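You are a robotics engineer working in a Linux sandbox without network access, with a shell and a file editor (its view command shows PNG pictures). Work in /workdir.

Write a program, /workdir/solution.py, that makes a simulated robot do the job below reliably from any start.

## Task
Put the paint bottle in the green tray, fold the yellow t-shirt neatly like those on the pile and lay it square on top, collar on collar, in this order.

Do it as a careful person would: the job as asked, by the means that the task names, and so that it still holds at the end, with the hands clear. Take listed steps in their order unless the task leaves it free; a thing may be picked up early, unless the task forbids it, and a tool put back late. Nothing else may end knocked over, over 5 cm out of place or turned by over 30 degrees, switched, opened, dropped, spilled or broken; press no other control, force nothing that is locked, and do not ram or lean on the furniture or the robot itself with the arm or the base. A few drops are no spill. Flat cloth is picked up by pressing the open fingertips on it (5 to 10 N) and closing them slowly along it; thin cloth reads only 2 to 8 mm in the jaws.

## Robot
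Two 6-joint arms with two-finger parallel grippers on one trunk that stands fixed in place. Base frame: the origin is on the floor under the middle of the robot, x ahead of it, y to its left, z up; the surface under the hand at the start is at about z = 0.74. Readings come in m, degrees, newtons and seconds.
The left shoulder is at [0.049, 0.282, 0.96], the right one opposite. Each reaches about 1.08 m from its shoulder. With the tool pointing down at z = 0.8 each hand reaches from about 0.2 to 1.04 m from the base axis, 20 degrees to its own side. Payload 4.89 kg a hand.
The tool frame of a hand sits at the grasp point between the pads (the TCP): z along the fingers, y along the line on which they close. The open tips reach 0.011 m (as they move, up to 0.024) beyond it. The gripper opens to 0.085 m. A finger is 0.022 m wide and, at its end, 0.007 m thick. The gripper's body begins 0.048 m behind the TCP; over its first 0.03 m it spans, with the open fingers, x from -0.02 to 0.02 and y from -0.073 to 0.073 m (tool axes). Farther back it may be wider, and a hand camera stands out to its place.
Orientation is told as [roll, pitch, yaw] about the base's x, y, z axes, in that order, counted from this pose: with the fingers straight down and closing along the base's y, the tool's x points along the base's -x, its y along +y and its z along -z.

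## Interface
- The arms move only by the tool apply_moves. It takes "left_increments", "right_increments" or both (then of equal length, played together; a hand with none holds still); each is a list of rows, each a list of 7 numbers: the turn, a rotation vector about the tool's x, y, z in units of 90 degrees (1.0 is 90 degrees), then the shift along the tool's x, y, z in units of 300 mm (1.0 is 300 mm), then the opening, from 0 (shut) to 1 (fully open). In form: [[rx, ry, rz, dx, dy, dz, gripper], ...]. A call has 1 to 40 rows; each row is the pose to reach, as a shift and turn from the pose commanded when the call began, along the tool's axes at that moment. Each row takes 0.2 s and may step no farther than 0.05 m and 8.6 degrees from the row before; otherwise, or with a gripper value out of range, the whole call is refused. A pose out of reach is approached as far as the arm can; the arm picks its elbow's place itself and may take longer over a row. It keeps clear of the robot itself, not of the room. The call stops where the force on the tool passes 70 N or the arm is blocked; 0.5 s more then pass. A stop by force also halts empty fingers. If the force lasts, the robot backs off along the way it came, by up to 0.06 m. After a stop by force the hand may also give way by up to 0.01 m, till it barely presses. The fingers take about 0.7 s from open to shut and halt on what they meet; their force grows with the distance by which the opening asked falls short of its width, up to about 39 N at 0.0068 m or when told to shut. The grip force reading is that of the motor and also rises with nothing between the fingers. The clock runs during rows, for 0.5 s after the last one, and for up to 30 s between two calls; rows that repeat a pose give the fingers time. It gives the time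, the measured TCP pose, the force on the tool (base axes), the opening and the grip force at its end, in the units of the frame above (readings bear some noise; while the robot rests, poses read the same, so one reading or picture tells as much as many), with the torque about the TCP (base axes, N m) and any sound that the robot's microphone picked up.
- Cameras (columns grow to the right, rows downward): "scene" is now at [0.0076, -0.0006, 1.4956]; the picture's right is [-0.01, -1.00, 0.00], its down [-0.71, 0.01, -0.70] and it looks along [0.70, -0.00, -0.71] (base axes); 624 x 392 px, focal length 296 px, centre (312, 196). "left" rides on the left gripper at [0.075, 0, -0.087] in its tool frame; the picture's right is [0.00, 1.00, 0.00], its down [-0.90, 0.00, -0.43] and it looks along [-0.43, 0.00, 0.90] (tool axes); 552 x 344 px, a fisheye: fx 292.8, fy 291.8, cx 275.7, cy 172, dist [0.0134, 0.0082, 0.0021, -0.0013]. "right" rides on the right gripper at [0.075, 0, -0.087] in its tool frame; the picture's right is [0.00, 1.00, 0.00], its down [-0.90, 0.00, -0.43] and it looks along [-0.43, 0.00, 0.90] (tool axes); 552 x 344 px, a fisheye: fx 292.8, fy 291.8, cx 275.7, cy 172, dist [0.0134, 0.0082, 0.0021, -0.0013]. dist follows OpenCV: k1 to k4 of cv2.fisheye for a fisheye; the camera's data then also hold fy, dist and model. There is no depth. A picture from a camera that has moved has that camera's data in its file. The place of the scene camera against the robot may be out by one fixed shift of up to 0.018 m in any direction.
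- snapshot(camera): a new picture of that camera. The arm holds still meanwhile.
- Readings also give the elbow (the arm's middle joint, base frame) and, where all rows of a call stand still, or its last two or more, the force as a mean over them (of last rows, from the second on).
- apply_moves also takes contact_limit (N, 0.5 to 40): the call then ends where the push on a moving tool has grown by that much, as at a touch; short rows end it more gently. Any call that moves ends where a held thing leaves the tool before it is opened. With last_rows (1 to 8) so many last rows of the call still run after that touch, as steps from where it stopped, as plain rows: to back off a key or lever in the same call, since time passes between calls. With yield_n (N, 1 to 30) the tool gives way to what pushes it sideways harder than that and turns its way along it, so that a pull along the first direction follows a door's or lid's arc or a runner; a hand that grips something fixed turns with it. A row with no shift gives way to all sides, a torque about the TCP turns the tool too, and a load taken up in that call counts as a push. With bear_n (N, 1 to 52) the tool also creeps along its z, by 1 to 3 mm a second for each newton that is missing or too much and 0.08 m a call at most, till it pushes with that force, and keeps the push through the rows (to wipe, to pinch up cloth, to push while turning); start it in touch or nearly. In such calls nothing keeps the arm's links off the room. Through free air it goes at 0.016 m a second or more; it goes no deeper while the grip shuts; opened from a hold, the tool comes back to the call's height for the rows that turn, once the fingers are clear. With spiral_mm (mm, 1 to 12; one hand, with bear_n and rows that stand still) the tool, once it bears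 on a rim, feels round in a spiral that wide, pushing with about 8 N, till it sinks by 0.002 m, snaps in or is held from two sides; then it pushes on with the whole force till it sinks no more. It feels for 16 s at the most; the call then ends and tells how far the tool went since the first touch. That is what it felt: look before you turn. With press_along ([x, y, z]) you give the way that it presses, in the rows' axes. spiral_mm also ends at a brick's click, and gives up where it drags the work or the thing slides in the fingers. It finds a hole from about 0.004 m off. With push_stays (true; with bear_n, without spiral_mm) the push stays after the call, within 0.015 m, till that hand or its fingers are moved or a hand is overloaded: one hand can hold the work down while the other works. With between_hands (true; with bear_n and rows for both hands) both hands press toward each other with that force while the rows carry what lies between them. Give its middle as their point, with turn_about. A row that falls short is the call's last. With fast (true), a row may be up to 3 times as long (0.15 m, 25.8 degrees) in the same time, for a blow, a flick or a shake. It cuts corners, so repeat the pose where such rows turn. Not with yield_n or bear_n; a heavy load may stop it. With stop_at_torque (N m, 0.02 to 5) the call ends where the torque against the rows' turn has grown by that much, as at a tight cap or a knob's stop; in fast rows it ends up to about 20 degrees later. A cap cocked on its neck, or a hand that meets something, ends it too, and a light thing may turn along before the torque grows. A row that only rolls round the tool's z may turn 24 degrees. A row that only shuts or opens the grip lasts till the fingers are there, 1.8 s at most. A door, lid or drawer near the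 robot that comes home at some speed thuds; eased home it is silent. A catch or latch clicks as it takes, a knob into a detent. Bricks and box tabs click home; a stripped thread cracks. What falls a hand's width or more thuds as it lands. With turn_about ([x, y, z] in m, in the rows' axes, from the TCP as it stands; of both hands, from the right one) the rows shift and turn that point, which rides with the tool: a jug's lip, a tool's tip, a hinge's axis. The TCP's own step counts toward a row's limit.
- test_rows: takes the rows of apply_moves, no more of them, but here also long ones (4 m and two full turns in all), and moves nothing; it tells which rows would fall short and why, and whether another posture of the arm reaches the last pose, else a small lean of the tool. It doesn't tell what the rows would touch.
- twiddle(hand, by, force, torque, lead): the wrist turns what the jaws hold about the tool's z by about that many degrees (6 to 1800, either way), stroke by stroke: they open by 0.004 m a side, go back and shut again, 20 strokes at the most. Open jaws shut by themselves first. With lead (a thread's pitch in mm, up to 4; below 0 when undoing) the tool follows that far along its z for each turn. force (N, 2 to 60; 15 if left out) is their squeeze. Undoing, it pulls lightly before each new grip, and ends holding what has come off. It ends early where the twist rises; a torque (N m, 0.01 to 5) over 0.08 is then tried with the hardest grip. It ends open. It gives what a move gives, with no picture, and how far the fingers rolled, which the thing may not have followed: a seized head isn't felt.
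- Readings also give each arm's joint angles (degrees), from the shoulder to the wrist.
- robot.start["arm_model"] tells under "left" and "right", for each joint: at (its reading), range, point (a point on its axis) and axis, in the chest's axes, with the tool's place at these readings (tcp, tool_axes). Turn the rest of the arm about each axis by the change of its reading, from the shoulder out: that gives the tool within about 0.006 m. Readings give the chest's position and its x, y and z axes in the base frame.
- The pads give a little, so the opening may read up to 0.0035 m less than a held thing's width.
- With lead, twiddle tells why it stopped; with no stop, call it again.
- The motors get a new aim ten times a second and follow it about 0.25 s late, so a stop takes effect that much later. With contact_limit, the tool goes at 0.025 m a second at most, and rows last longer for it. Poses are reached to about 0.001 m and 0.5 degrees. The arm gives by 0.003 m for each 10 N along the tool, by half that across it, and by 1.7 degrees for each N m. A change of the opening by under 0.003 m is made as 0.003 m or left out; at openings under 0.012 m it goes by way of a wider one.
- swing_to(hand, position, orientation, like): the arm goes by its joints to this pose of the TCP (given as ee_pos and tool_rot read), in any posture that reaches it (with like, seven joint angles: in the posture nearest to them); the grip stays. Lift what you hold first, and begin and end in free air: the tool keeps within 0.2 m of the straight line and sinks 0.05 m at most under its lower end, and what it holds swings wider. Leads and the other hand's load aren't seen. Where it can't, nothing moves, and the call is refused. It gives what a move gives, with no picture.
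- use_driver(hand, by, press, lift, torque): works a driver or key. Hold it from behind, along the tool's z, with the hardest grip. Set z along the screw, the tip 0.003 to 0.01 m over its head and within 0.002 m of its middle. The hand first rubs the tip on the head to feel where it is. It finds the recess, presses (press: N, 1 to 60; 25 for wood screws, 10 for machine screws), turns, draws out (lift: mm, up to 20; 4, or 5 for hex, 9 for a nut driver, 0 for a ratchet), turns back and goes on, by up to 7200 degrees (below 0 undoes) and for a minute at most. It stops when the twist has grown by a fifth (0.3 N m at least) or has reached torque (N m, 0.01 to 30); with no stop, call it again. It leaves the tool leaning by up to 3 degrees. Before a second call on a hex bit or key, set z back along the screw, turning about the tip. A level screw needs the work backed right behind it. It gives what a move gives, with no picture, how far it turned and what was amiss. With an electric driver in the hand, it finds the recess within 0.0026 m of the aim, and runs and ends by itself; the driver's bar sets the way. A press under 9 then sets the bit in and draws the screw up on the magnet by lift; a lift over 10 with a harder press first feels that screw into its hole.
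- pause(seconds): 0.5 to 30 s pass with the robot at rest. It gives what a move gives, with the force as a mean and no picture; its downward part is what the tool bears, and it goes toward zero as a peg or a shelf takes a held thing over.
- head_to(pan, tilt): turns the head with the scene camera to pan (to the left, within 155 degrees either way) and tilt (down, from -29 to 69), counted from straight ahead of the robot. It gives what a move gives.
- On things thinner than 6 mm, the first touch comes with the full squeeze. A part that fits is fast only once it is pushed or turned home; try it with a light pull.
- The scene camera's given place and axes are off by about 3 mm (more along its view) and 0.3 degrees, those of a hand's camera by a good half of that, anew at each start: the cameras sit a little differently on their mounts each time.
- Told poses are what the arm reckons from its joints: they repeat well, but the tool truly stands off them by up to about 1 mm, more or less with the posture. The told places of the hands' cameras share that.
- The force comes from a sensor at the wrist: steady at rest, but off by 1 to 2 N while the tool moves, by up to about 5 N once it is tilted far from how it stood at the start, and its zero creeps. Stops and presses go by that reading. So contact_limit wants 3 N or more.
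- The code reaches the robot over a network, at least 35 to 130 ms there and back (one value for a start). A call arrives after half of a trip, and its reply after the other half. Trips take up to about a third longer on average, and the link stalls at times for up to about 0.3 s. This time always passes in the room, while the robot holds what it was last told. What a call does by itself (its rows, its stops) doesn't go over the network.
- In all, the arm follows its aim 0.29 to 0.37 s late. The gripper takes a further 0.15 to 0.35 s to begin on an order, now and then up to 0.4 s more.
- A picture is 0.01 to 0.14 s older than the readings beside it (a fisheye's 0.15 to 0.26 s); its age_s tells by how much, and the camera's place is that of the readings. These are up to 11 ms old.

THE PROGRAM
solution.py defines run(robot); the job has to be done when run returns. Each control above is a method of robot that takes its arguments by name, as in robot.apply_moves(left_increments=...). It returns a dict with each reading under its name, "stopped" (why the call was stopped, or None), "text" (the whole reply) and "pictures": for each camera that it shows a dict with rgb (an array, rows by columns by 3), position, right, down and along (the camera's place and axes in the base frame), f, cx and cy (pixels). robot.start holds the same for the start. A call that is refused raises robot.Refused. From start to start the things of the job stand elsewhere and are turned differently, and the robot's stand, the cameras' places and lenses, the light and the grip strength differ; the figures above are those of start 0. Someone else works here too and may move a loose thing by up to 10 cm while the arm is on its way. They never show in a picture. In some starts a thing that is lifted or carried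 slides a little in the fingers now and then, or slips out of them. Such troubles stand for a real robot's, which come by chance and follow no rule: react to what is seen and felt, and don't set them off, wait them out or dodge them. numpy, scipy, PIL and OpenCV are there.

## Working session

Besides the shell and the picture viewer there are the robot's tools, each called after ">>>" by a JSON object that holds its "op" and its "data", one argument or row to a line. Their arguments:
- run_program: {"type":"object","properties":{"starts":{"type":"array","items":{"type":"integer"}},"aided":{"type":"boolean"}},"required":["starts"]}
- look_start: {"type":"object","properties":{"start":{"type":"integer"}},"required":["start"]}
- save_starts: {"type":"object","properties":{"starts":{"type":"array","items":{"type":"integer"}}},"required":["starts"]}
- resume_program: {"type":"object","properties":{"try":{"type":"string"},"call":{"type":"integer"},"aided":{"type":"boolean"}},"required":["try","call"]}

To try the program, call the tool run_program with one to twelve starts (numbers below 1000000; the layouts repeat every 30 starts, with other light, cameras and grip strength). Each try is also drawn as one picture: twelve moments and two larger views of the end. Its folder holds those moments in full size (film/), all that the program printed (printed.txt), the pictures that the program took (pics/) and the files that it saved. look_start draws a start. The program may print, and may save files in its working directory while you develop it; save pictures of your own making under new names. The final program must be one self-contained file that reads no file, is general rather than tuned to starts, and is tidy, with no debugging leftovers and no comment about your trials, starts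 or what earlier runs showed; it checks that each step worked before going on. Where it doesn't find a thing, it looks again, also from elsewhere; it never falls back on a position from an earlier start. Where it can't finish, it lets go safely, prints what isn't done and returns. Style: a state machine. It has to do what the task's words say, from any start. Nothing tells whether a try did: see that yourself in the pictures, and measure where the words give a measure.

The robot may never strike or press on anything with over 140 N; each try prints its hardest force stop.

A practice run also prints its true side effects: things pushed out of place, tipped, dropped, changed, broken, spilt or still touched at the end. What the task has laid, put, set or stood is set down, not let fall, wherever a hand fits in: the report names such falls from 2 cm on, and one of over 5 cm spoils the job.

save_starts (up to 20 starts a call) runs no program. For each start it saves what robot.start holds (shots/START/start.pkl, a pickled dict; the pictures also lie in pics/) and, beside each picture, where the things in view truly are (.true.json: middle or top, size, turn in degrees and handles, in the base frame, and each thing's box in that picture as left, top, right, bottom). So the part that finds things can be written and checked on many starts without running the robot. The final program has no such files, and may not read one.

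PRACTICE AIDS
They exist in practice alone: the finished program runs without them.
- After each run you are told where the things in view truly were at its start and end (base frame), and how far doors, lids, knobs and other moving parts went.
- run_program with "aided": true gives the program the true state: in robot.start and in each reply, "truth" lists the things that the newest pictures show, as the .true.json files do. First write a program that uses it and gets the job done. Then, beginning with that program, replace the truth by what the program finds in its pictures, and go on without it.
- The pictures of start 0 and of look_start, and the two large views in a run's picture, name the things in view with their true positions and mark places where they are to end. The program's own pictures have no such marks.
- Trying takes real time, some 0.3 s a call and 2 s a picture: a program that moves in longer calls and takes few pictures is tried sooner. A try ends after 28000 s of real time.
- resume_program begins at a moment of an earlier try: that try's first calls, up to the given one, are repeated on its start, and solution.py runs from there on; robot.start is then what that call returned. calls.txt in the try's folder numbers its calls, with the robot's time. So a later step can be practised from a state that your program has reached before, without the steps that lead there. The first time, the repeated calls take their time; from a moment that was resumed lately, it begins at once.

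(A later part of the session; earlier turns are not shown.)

```bash
cd /workdir && cat src/c_job.py
```

```text
# ---------------------------------------------------------------------------------------- paths

# The bottle is carried high enough to clear the tray's rim even if it slides down in the fingers.
GRIP_HEIGHT, LYING_GRIP_HEIGHT, CARRY_HEIGHT = 0.05, 0.031, 0.055

# This opening is firm on the bottle's body, and too wide to wedge its shoulder or cap if it slips.
BOTTLE_GAP = 0.033

# For each hand: how far from the hem it holds, the fold lines to the right and left of the
# shirt's middle there, and the way it leans to keep clear of the other hand.
SIDE_FOLDS = {"left": (0.018, 0.064, 0.084, -45), "right": (0.316, 0.074, 0.081, 15)}
SIDE_DRIFT = (-0.02, -0.01)

# The shirt is turned over on an arc that is flattened by this share, so that its flap lies down smooth.
SIDE_SAG = 0.15

# The cross fold: where the hands pinch and how widely, and how high and far they take the cloth.
HALF_U, HALF_V, HALF_GAP = 0.17, 0.048, 0.06
HALF_SLIDE, HALF_LIFT, HALF_FORTH, HALF_BACK = 0.04, 0.095, 0.02, 0.17

# The packet passes this far beside the pile's middle, and then behind the pile.
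LANE = 0.19
BERTHS = (0.225, 0.21)
SLIDE_TWIST = 3

# The draw onto the pile: how far from the fold and left of the middle the hand pinches, how
# widely, and how high it goes.
DRAW_BITE, DRAW_ASIDE, DRAW_GAP, DRAW_HEIGHT = 0.03, 0.004, 0.034, 0.108

# Where a shirt's middle lies from its print, and how high the stack is under a press.
PRINT_BACK, PRINT_ASIDE, PRINT_TWIST, STACK_TOP = 0.024, 0.002, 2, 0.049

# A longer nudge of the shirt than this would drag the pile along.
LONGEST_NUDGE = 0.05

# What overhangs a side of the pile by more than this is pushed in, at this height.
MOST_OVERHANG, TUCK_HEIGHT = 0.012, 0.042


def bottle_hold(hand, place, lean, height=CARRY_HEIGHT):
    """The pose that holds the upright bottle with its foot at a height over a place."""
    point = place.at(height=GRIP_HEIGHT + height)
    return Pose(point, *outward(hand, point, lean), BOTTLE_GAP)


def bottle_grip(hand, bottle, lean, skew):
    """The grip after which the hand, brought to the given lean, has the bottle upright.

    Fingers that are askew to a lying bottle turn it into line as they close.
    """
    if bottle.upright:
        return bottle_hold(hand, bottle, lean, 0.0)
    away = azimuth(hand, bottle.at())
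    to_foot = away + wrap(bottle.yaw + 180 + skew - away)
    return Pose(bottle.at(height=LYING_GRIP_HEIGHT), to_foot, (90 - lean) * heading(to_foot), BOTTLE_GAP)


def bottle_carrier(bottle, goals):
    """The hand, lean and grip that take the bottle to the first goal that can be reached, and that goal."""
    leans = (45, 55) if bottle.upright else (55, 65, 75)
    for goal, skew, lean, hand in product(goals, (0, 20, -20), leans, ("right", "left")):
        grip = bottle_grip(hand, bottle, lean, skew)
        if reaches(hand, grip, grip.withdrawn(0.07), bottle_hold(hand, bottle, lean), bottle_hold(hand, goal, lean)):
            return hand, lean, grip, goal
    raise Impasse("the paint bottle is out of reach")


def side_path(hand, shirt, shift, lean):
    """Pinch on the right fold line, hang the shirt, lay its left flap down and turn it over that.

    The right flap hangs below the fingers and so ends up underneath as well.
    """
    u, right, left, toward = SIDE_FOLDS[hand]
    hem = shirt.moved(-HEM)
    first, last = hem.lean(lean), hem.lean(max(30, lean), toward)
    crease = shift + left
    hang = crease - (SLEEVE_END - left) - 0.04
    top, width = 0.212 + right, right + left - 0.024
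    points = [(hang, top - 0.02), (hang - 0.005, top), (hang + 0.01, top - 0.022), (crease + 0.012, width + 0.003)]
    for angle in np.radians(np.arange(10, 91, 10)):
        across, up = (1 - SIDE_SAG * np.sin(2 * angle)) * np.array([np.sin(angle), np.cos(angle)])
        points.append((crease - (width + 0.005) * across, 0.012 + (width - 0.012) * up))
    return [tips_at(hem.at(u, -right, 0.004), hem.yaw, first, 0.04),
            tips_at(hem.at(u, 0.01 - right, 0.06), hem.yaw, 0.6 * first + 0.4 * last),
            tips_at(hem.at(u, 0.03 - right, 0.15), hem.yaw, last),
            *(tips_at(hem.at(u + SIDE_DRIFT[0], v, height), hem.yaw, last) for v, height in points)]


def side_paths(shirt, bottle, pile):
    """Both hands' paths and the strip's place, with room beside it for the cross fold."""
    least, most = shirt.local(pile)[1] + 0.26, shirt.local(bottle)[1] - 0.24
    wanted = np.clip(0.0, least - SIDE_DRIFT[1], most - SIDE_DRIFT[1])
    shifts = wanted + np.array(sorted(np.arange(-0.1, 0.05, 0.01), key=abs))
    for (least_lean, most_lean), shift in product(((8, 30), (32, 36), (38, 44)), shifts):
        strip = shirt.moved(SIDE_DRIFT[0], SIDE_DRIFT[1] + shift)
        for lean in range(least_lean, most_lean + 1, 2):
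            paths = {"left": side_path("left", shirt, shift, max(8, lean - 6)),
                     "right": side_path("right", shirt, shift, lean)}
            if all(reaches(hand, *paths[hand], *half_path(hand, strip)) for hand in HANDS):
                return paths, strip
    raise Impasse("the t-shirt is out of reach")


def half_path(hand, strip):
    """Pinch halfway along the strip, lift it and lay the collar half back over the lower one."""
    hem, v, yaw = strip.moved(-HEM), HALF_V * SIDE[hand], strip.yaw - 90 * SIDE[hand]
    inward = strip.lean(28, -90 * SIDE[hand])
    start = HALF_U + HALF_SLIDE
    end = start + HALF_FORTH - HALF_BACK
    points = [(start, 0.006, 14), (start, 0.05, 14), (start + 0.3 * HALF_FORTH, HALF_LIFT, 18),
              (start + HALF_FORTH, HALF_LIFT, 18), (end + HALF_LIFT + 0.01, HALF_LIFT - 0.005, 22),
              (end + 0.025, 0.04, 22), (end, 0.018, 22)]
    return [tips_at(hem.at(HALF_U - 0.03, 0.1 * SIDE[hand], 0.12), yaw, inward, HALF_GAP),
            tips_at(hem.at(HALF_U, v, 0.004), yaw, inward, HALF_GAP),
            *(tips_at(hem.at(u, v, height), yaw, inward + strip.lean(lean)) for u, height, lean in points)]


def slide_path(places, holds=((0.0, 44), (-0.03, 44), (-0.055, 50))):
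    """The open right hand on the packet at each of its places, turning with it; None if out of reach.

    Each of the holds tells where along the packet the hand presses and how far it may lean there.
    """
    def path(u, lean, aside):
        turn = azimuth("right", places[0].at(u)) + aside - places[0].yaw
        return [tips_at(place.at(u, 0, 0.006), *camera_on_top("right", place.yaw + turn, lean), OPEN)
                for place in places]

    return first_in_reach("right", (path(u, lean, aside) for u, most_lean in holds
                                    for lean in range(26, most_lean + 1, 2) for aside in range(12, 70, 4)))


def draw_path(packet, pile, most_lean=38):
    """Pinch the packet's fold and draw it up on the pile, high enough not to drag the pile along."""
    fold, line = packet.moved(DRAW_BITE - packet.length / 2, DRAW_ASIDE), pile.moved(0, DRAW_ASIDE)
    end = DRAW_BITE - 0.012 - pile.length / 2

    def path(lean):
        poses = [(fold.at(0, 0, 0.025), max(15, lean + 2)), (fold.at(-0.01, 0, 0.8 * DRAW_HEIGHT), max(30, lean + 2)),
                 (line.at(0.12, 0, DRAW_HEIGHT), max(30, lean + 2)), (line.at(0, 0, DRAW_HEIGHT), 30),
                 (line.at(end + 0.02, 0, 0.072), 30), (line.at(end, 0, 0.058), 45)]
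        return [tips_at(fold.at(-DRAW_GAP / 2, 0, 0.004), fold.yaw - 90, fold.lean(lean), DRAW_GAP),
                tips_at(fold.at(0, 0, 0.006), fold.yaw - 90, fold.lean(lean)),
                *(tips_at(point, pile.yaw - 90, pile.lean(tilt)) for point, tilt in poses)]

    return first_in_reach("right", map(path, range(8, most_lean + 1, 2)))


def stack_path(stops):
    """The right hand across the stack at each of some places and openings."""
    return first_in_reach("right", ([tips_at(place.at(height=STACK_TOP), place.yaw, place.lean(lean), gap)
                                     for place, gap in stops] for lean in range(6, 40, 2)))


def tuck_path(pile, u, v):
    """The shut right hand comes down beside an overhang and pushes it in over the pile's edge."""
    beside, inside = v + np.copysign(0.02, v), np.copysign(pile.width / 2 - 0.003, v)
    points = [(beside, 0.09), (beside, TUCK_HEIGHT), (inside, TUCK_HEIGHT), (beside, TUCK_HEIGHT), (beside, 0.09)]
    return first_in_reach("right", ([tips_at(pile.at(u, *point), pile.yaw, pile.lean(lean)) for point in points]
                                    for lean in range(0, 40, 2)))


def berths(pile, packet):
    """How far behind the pile's middle the packet turns into the lane, and where it stops."""
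    def handy(u, v=0.0):
        return slide_path([pile.moved(u, v)], holds=[(0.0, 28)])

    far, near = BERTHS
    roomy = handy(far) and draw_path(replace(packet, **vars(pile.moved(far))), pile, most_lean=16)
    stop = far if roomy else near
    return next((u for u in (stop, near, 0.2) if handy(u, LANE)), 0.195), stop


def berth_error(pile, packet):
    """How far the packet lies from its place behind the pile, in units of what does no harm."""
    u, v = pile.moved(berths(pile, packet)[1]).local(packet)
    return max(-u / 0.008, u / 0.02, abs(v) / 0.012, abs(wrap(packet.yaw - pile.yaw)) / 5)


def required(path):
    if path is None:
        raise Impasse("the folded t-shirt is out of reach")
    return path


# ------------------------------------------------------------------------------------------ job

TABLE_VIEWS = [Place(0.8, y, 0.0) for y in (-0.1, -0.45, 0.25, -0.7, 0.5)]
MOST_VISITS, MOST_TOUCHES = 8, 5
NEAT = 0.025
PUT, FOLD, STACK = "put the paint bottle in the tray", "fold the t-shirt", "lay the t-shirt square on the pile"


class Job:
    """Each state is a method that returns the next state, or None when the job is done."""

    def __init__(self, robot):
        self.arms = Arms(robot)
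        self.not_done = [PUT, FOLD, STACK]
        self.seen, self.visits = {}, Counter()
        self.finders = {
            "paint bottle": (find_bottle, 0.3),
            "tray": (find_tray, 0.3),
            "flat t-shirt": (lambda picture: find_spread(picture, SHIRT, 0.004, 0.008), 0.47),
            "strip": (lambda picture: find_strip(picture, self.seen["strip"].yaw), 0.47),
            "packet": (lambda picture: find_folded(picture, PACKET_LEVEL, self.seen["pile"]), 0.32),
            "pile": (lambda picture: find_folded(picture, PILE_LEVEL, self.seen.get("packet")), 0.34),
            "stack": (lambda picture: find_folded(picture, STACK_LEVEL), 0.36)}

    def search(self, name):
        """Look from above where a thing is expected, then from around there, then all along the table."""
        find, height = self.finders[name]
        near = self.seen[name].facing(0)
        for place in [near, near.moved(0.02, 0.08), near.moved(-0.06, -0.08), *TABLE_VIEWS]:
            found = find(self.arms.look_down(place, height if place is near else height + 0.07))
            if found and found.distance(place) > 0.035:
                found = find(self.arms.look_down(found, height)) or found
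            if found:
                self.seen[name] = found
                return found
        return None

    def locate(self, name):
        found = self.search(name)
        if found is None:
            raise Impasse(f"no {name} was found")
        return found

    def survey(self):
        missing = ["paint bottle", "tray", "flat t-shirt", "pile"]
        for height in (0.47, 0.36):
            for place in TABLE_VIEWS:
                picture = self.arms.look_down(place, height)
                self.seen.update({name: self.finders[name][0](picture) for name in missing})
                missing = [name for name in missing if self.seen[name] is None]
                if not missing:
                    return self.move_bottle
        raise Impasse(f"no {' and no '.join(missing)} was found")

    # The bottle

    def bottle_in_tray(self):
        tray, bottle = self.locate("tray"), self.locate("paint bottle")
        u, v = tray.local(bottle)
        return bottle.upright and abs(u) < 0.055 and abs(v) < 0.035

    def move_bottle(self):
        if self.bottle_in_tray():
            self.not_done.remove(PUT)
            return self.fold_sides if self.not_done else self.park
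        tray, bottle = self.seen["tray"], self.seen["paint bottle"]
        halfway = bottle.moved(*np.divide(bottle.local(tray), 2))
        hand, lean, grip, goal = bottle_carrier(bottle, [tray, halfway, bottle])
        self.grip_bottle(hand, grip)
        self.carry(hand, raised(hand, grip, CARRY_HEIGHT))
        self.carry(hand, bottle_hold(hand, bottle, lean))
        if goal is tray:
            goal = self.carry_over_tray(hand, lean)
        else:
            self.carry_to(hand, goal, lean)
        self.set_down(hand, bottle_hold(hand, goal, lean, -0.008))
        return self.move_bottle

    def grip_bottle(self, hand, grip):
        """Look once more from close by, then come in along the fingers and close them."""
        self.arms.travel(**{hand: raised(hand, grip.opened(0.07).withdrawn(0.11), 0.0)})
        bottle = find_bottle(self.arms.picture(hand))
        if bottle and bottle.distance(self.seen["paint bottle"]) > (0.012 if bottle.upright else 0.018):
            self.seen["paint bottle"] = bottle
            raise Setback("the paint bottle is no longer where it was")
        self.arms.go({hand: grip.opened(0.07).withdrawn(0.07)}, {hand: grip.opened(0.07)}, step=0.01, contact_limit=7)
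        self.carry(hand, grip)

    def carry(self, hand, pose, step=0.03):
        stopped = self.arms.move({hand: pose}, step=step)
        self.seen["paint bottle"] = Place(*self.arms.pose[hand].tcp[:2], 0.0)
        if stopped or not self.arms.holds(hand, BODY_GAPS):
            raise Setback(stopped or "the paint bottle's body is not in the fingers")

    def carry_to(self, hand, goal, lean):
        """Go slowly and in short legs, and check the hold after each."""
        start = self.seen["paint bottle"]
        legs = int(start.distance(goal) / 0.15) + 1
        for share in np.arange(1, legs + 1) / legs:
            self.carry(hand, bottle_hold(hand, start.moved(*share * np.array(start.local(goal))), lean), 0.01)

    def carry_over_tray(self, hand, lean):
        """Stop short of the tray, see where it stands now, and go over it."""
        tray, bottle = self.seen["tray"], self.seen["paint bottle"]
        beside = tray.facing(bearing(bottle.at() - tray.at())).moved(min(0.14, tray.distance(bottle)))
        self.carry_to(hand, beside, lean)
        tray = self.seen["tray"] = find_tray(self.arms.picture(hand), least=0.35) or tray
        if not reaches(hand, bottle_hold(hand, tray, lean)):
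            raise Setback("the tray is out of this hand's reach")
        self.carry_to(hand, tray, lean)
        return tray

    def set_down(self, hand, lowest):
        self.arms.move({hand: lowest}, step=0.004, contact_limit=4)
        resting = self.arms.pose[hand]
        self.arms.go({hand: resting.opened(0.045)}, {hand: resting.opened(0.07)},
                     {hand: resting.opened(0.07).withdrawn(0.07)})

    # The shirt

    def follow(self, paths, step):
        """Take cloth that the hands hold along their paths together."""
        self.arms.go(*(dict(zip(paths, poses)) for poses in zip(*paths.values())), step=step)
        self.arms.check_cloth(paths)

    def resume_fold(self, before, after):
        """The shirt as it is before a fold, or None if a try that was cut short may have made the fold."""
        return self.search(before) if after in self.seen else self.locate(before)

    def fold_sides(self):
        shirt = self.resume_fold("flat t-shirt", "strip")
        if shirt is None:
            return self.fold_in_half
        paths, self.seen["strip"] = side_paths(shirt, self.seen["paint bottle"], self.seen["pile"])
        grips = {hand: path.pop(0) for hand, path in paths.items()}
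        self.arms.travel(right=raised("right", grips["right"], 0.1),
                         left=raised("left", grips["left"].shifted(shirt.at(-0.04, 0.03) - shirt.at()), 0.1))
        self.arms.pinch(grips)
        self.follow(paths, 0.025)
        self.arms.release(HANDS, -0.0225 * heading(shirt.yaw + 90), 0.045, sweep=1.3)
        return self.fold_in_half

    def fold_in_half(self):
        strip = self.resume_fold("strip", "packet")
        if strip is None:
            return self.check_fold
        self.seen["packet"] = strip.moved(HALF_SLIDE + HALF_FORTH - HALF_BACK + 0.05)
        paths = {hand: half_path(hand, strip) for hand in ("right", "left")}
        self.arms.travel(**{hand: path.pop(0) for hand, path in paths.items()})
        self.arms.pinch({hand: path.pop(0) for hand, path in paths.items()})
        self.follow(paths, 0.025)
        self.arms.release(HANDS, -0.02 * heading(strip.yaw) + 0.007 * UP)
        return self.check_fold

    def check_fold(self):
        packet, pile = self.locate("packet"), self.locate("pile")
        if max(abs(packet.length - pile.length), abs(packet.width - pile.width)) > 0.04:
            raise Impasse("the folded t-shirt is not the size of those on the pile")
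        self.not_done.remove(FOLD)
        return self.slide_packet

    def slide_packet(self):
        """Slide the packet past the pile's side and in behind its collar end."""
        pile, packet = self.seen["pile"], self.locate("packet")
        if berth_error(pile, packet) < (1 if self.visits[self.slide_packet] < 6 else 1.6):
            return self.stack_packet
        entry, stop = berths(pile, packet)
        u, v = pile.local(packet)
        if v < 0.1:
            places = [packet, pile.moved(stop)]
        elif u > entry - 0.03:
            places = [packet, pile.moved(entry, v), pile.moved(stop).facing(pile.yaw + SLIDE_TWIST)]
        else:
            places = [packet, pile.moved(entry, LANE)]
        self.seen["packet"] = places[-1]
        self.arms.stroke(required(slide_path(places)))
        return self.slide_packet

    def packet_on_pile(self):
        packet = self.search("packet")
        return packet is None or packet.distance(self.seen["pile"]) < 0.115

    def stack_packet(self):
        """Draw the packet up on the pile, unless a try that was cut short has left it there."""
        if "stack" in self.seen and self.packet_on_pile():
            return self.square_stack
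        pile, packet = self.locate("pile"), self.locate("packet")
        if berth_error(pile, packet) > 2:
            return self.slide_packet
        path, self.seen["stack"] = required(draw_path(packet, pile)), pile
        self.arms.travel(right=raised("right", path[0], 0.07))
        self.arms.pinch({"right": path[0]}, (DRAW_GAP / 2 - 0.002) * heading(packet.yaw))
        self.follow({"right": path[2:]}, 0.015)
        self.arms.release(["right"], -0.026 * heading(pile.yaw) + 0.012 * UP)
        return self.square_stack

    def square_stack(self):
        """Slide the shirt on the pile till collar lies on collar, and push in what sticks out at a side."""
        stack, pile = self.locate("stack"), self.seen["pile"]
        shirt = stack.mark.facing(stack.mark.yaw - PRINT_TWIST).moved(PRINT_BACK, -PRINT_ASIDE)
        offset = max(shirt.moved(end).distance(pile.moved(end)) for end in (-0.05, 0.08))
        if offset > LONGEST_NUDGE:
            raise Impasse("the t-shirt lies only partly on the pile")
        u, v = stack.border_from(pile)
        farthest = v[np.argmax(np.abs(v))]
        may_touch = self.visits[self.square_stack] <= MOST_TOUCHES
        if may_touch and offset > 0.008:
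            self.arms.stroke(required(stack_path([(shirt.moved(0.01), OPEN), (pile.moved(0.01), OPEN)])), 3)
        elif may_touch and abs(farthest) > pile.width / 2 + MOST_OVERHANG:
            path = required(tuck_path(pile, u[np.abs(v - farthest) < 0.004].mean(), farthest))
            self.arms.travel(right=path[0])
            self.arms.go(*({"right": pose} for pose in path[1:]), step=0.007)
        else:
            return self.check_stack if self.visits[self.smooth_stack] else self.smooth_stack
        return self.square_stack

    def smooth_stack(self):
        """Spread the fingers lightly over the ridge that the pinch has left."""
        ridge = self.seen["pile"].moved(-0.05)
        self.arms.stroke(required(stack_path([(ridge, gap) for gap in np.arange(0.045, 0.076, 0.005)])), 1.5)
        return self.square_stack

    def check_stack(self):
        """See that the shirt covers the pile, then once more that the bottle is in the tray."""
        stack, pile = self.seen["stack"], self.seen["pile"]
        u, v = stack.border_from(pile)
        overhang = max(np.abs(u).max() - pile.length / 2, np.abs(v).max() - pile.width / 2)
        if max(overhang, stack.mark.distance(pile.mark)) > NEAT:
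            raise Impasse("the t-shirt does not lie square on the pile")
        self.not_done = [PUT]
        return self.move_bottle

    def park(self):
        self.arms.travel()


def run(robot):
    job = Job(robot)
    state = job.survey
    try:
        while state:
            job.visits[state] += 1
            if job.visits[state] > MOST_VISITS:
                raise Impasse(f"{state.__name__} keeps failing")
            try:
                state = state()
            except Setback as setback:
                print(f"Trying again: {setback}")
                job.arms.let_go()
    except (Impasse, robot.Refused) as reason:
        print(f"Giving up: {reason}")
        job.arms.let_go()
    print("Not done: " + "; ".join(job.not_done) if job.not_done else "Done.")
```

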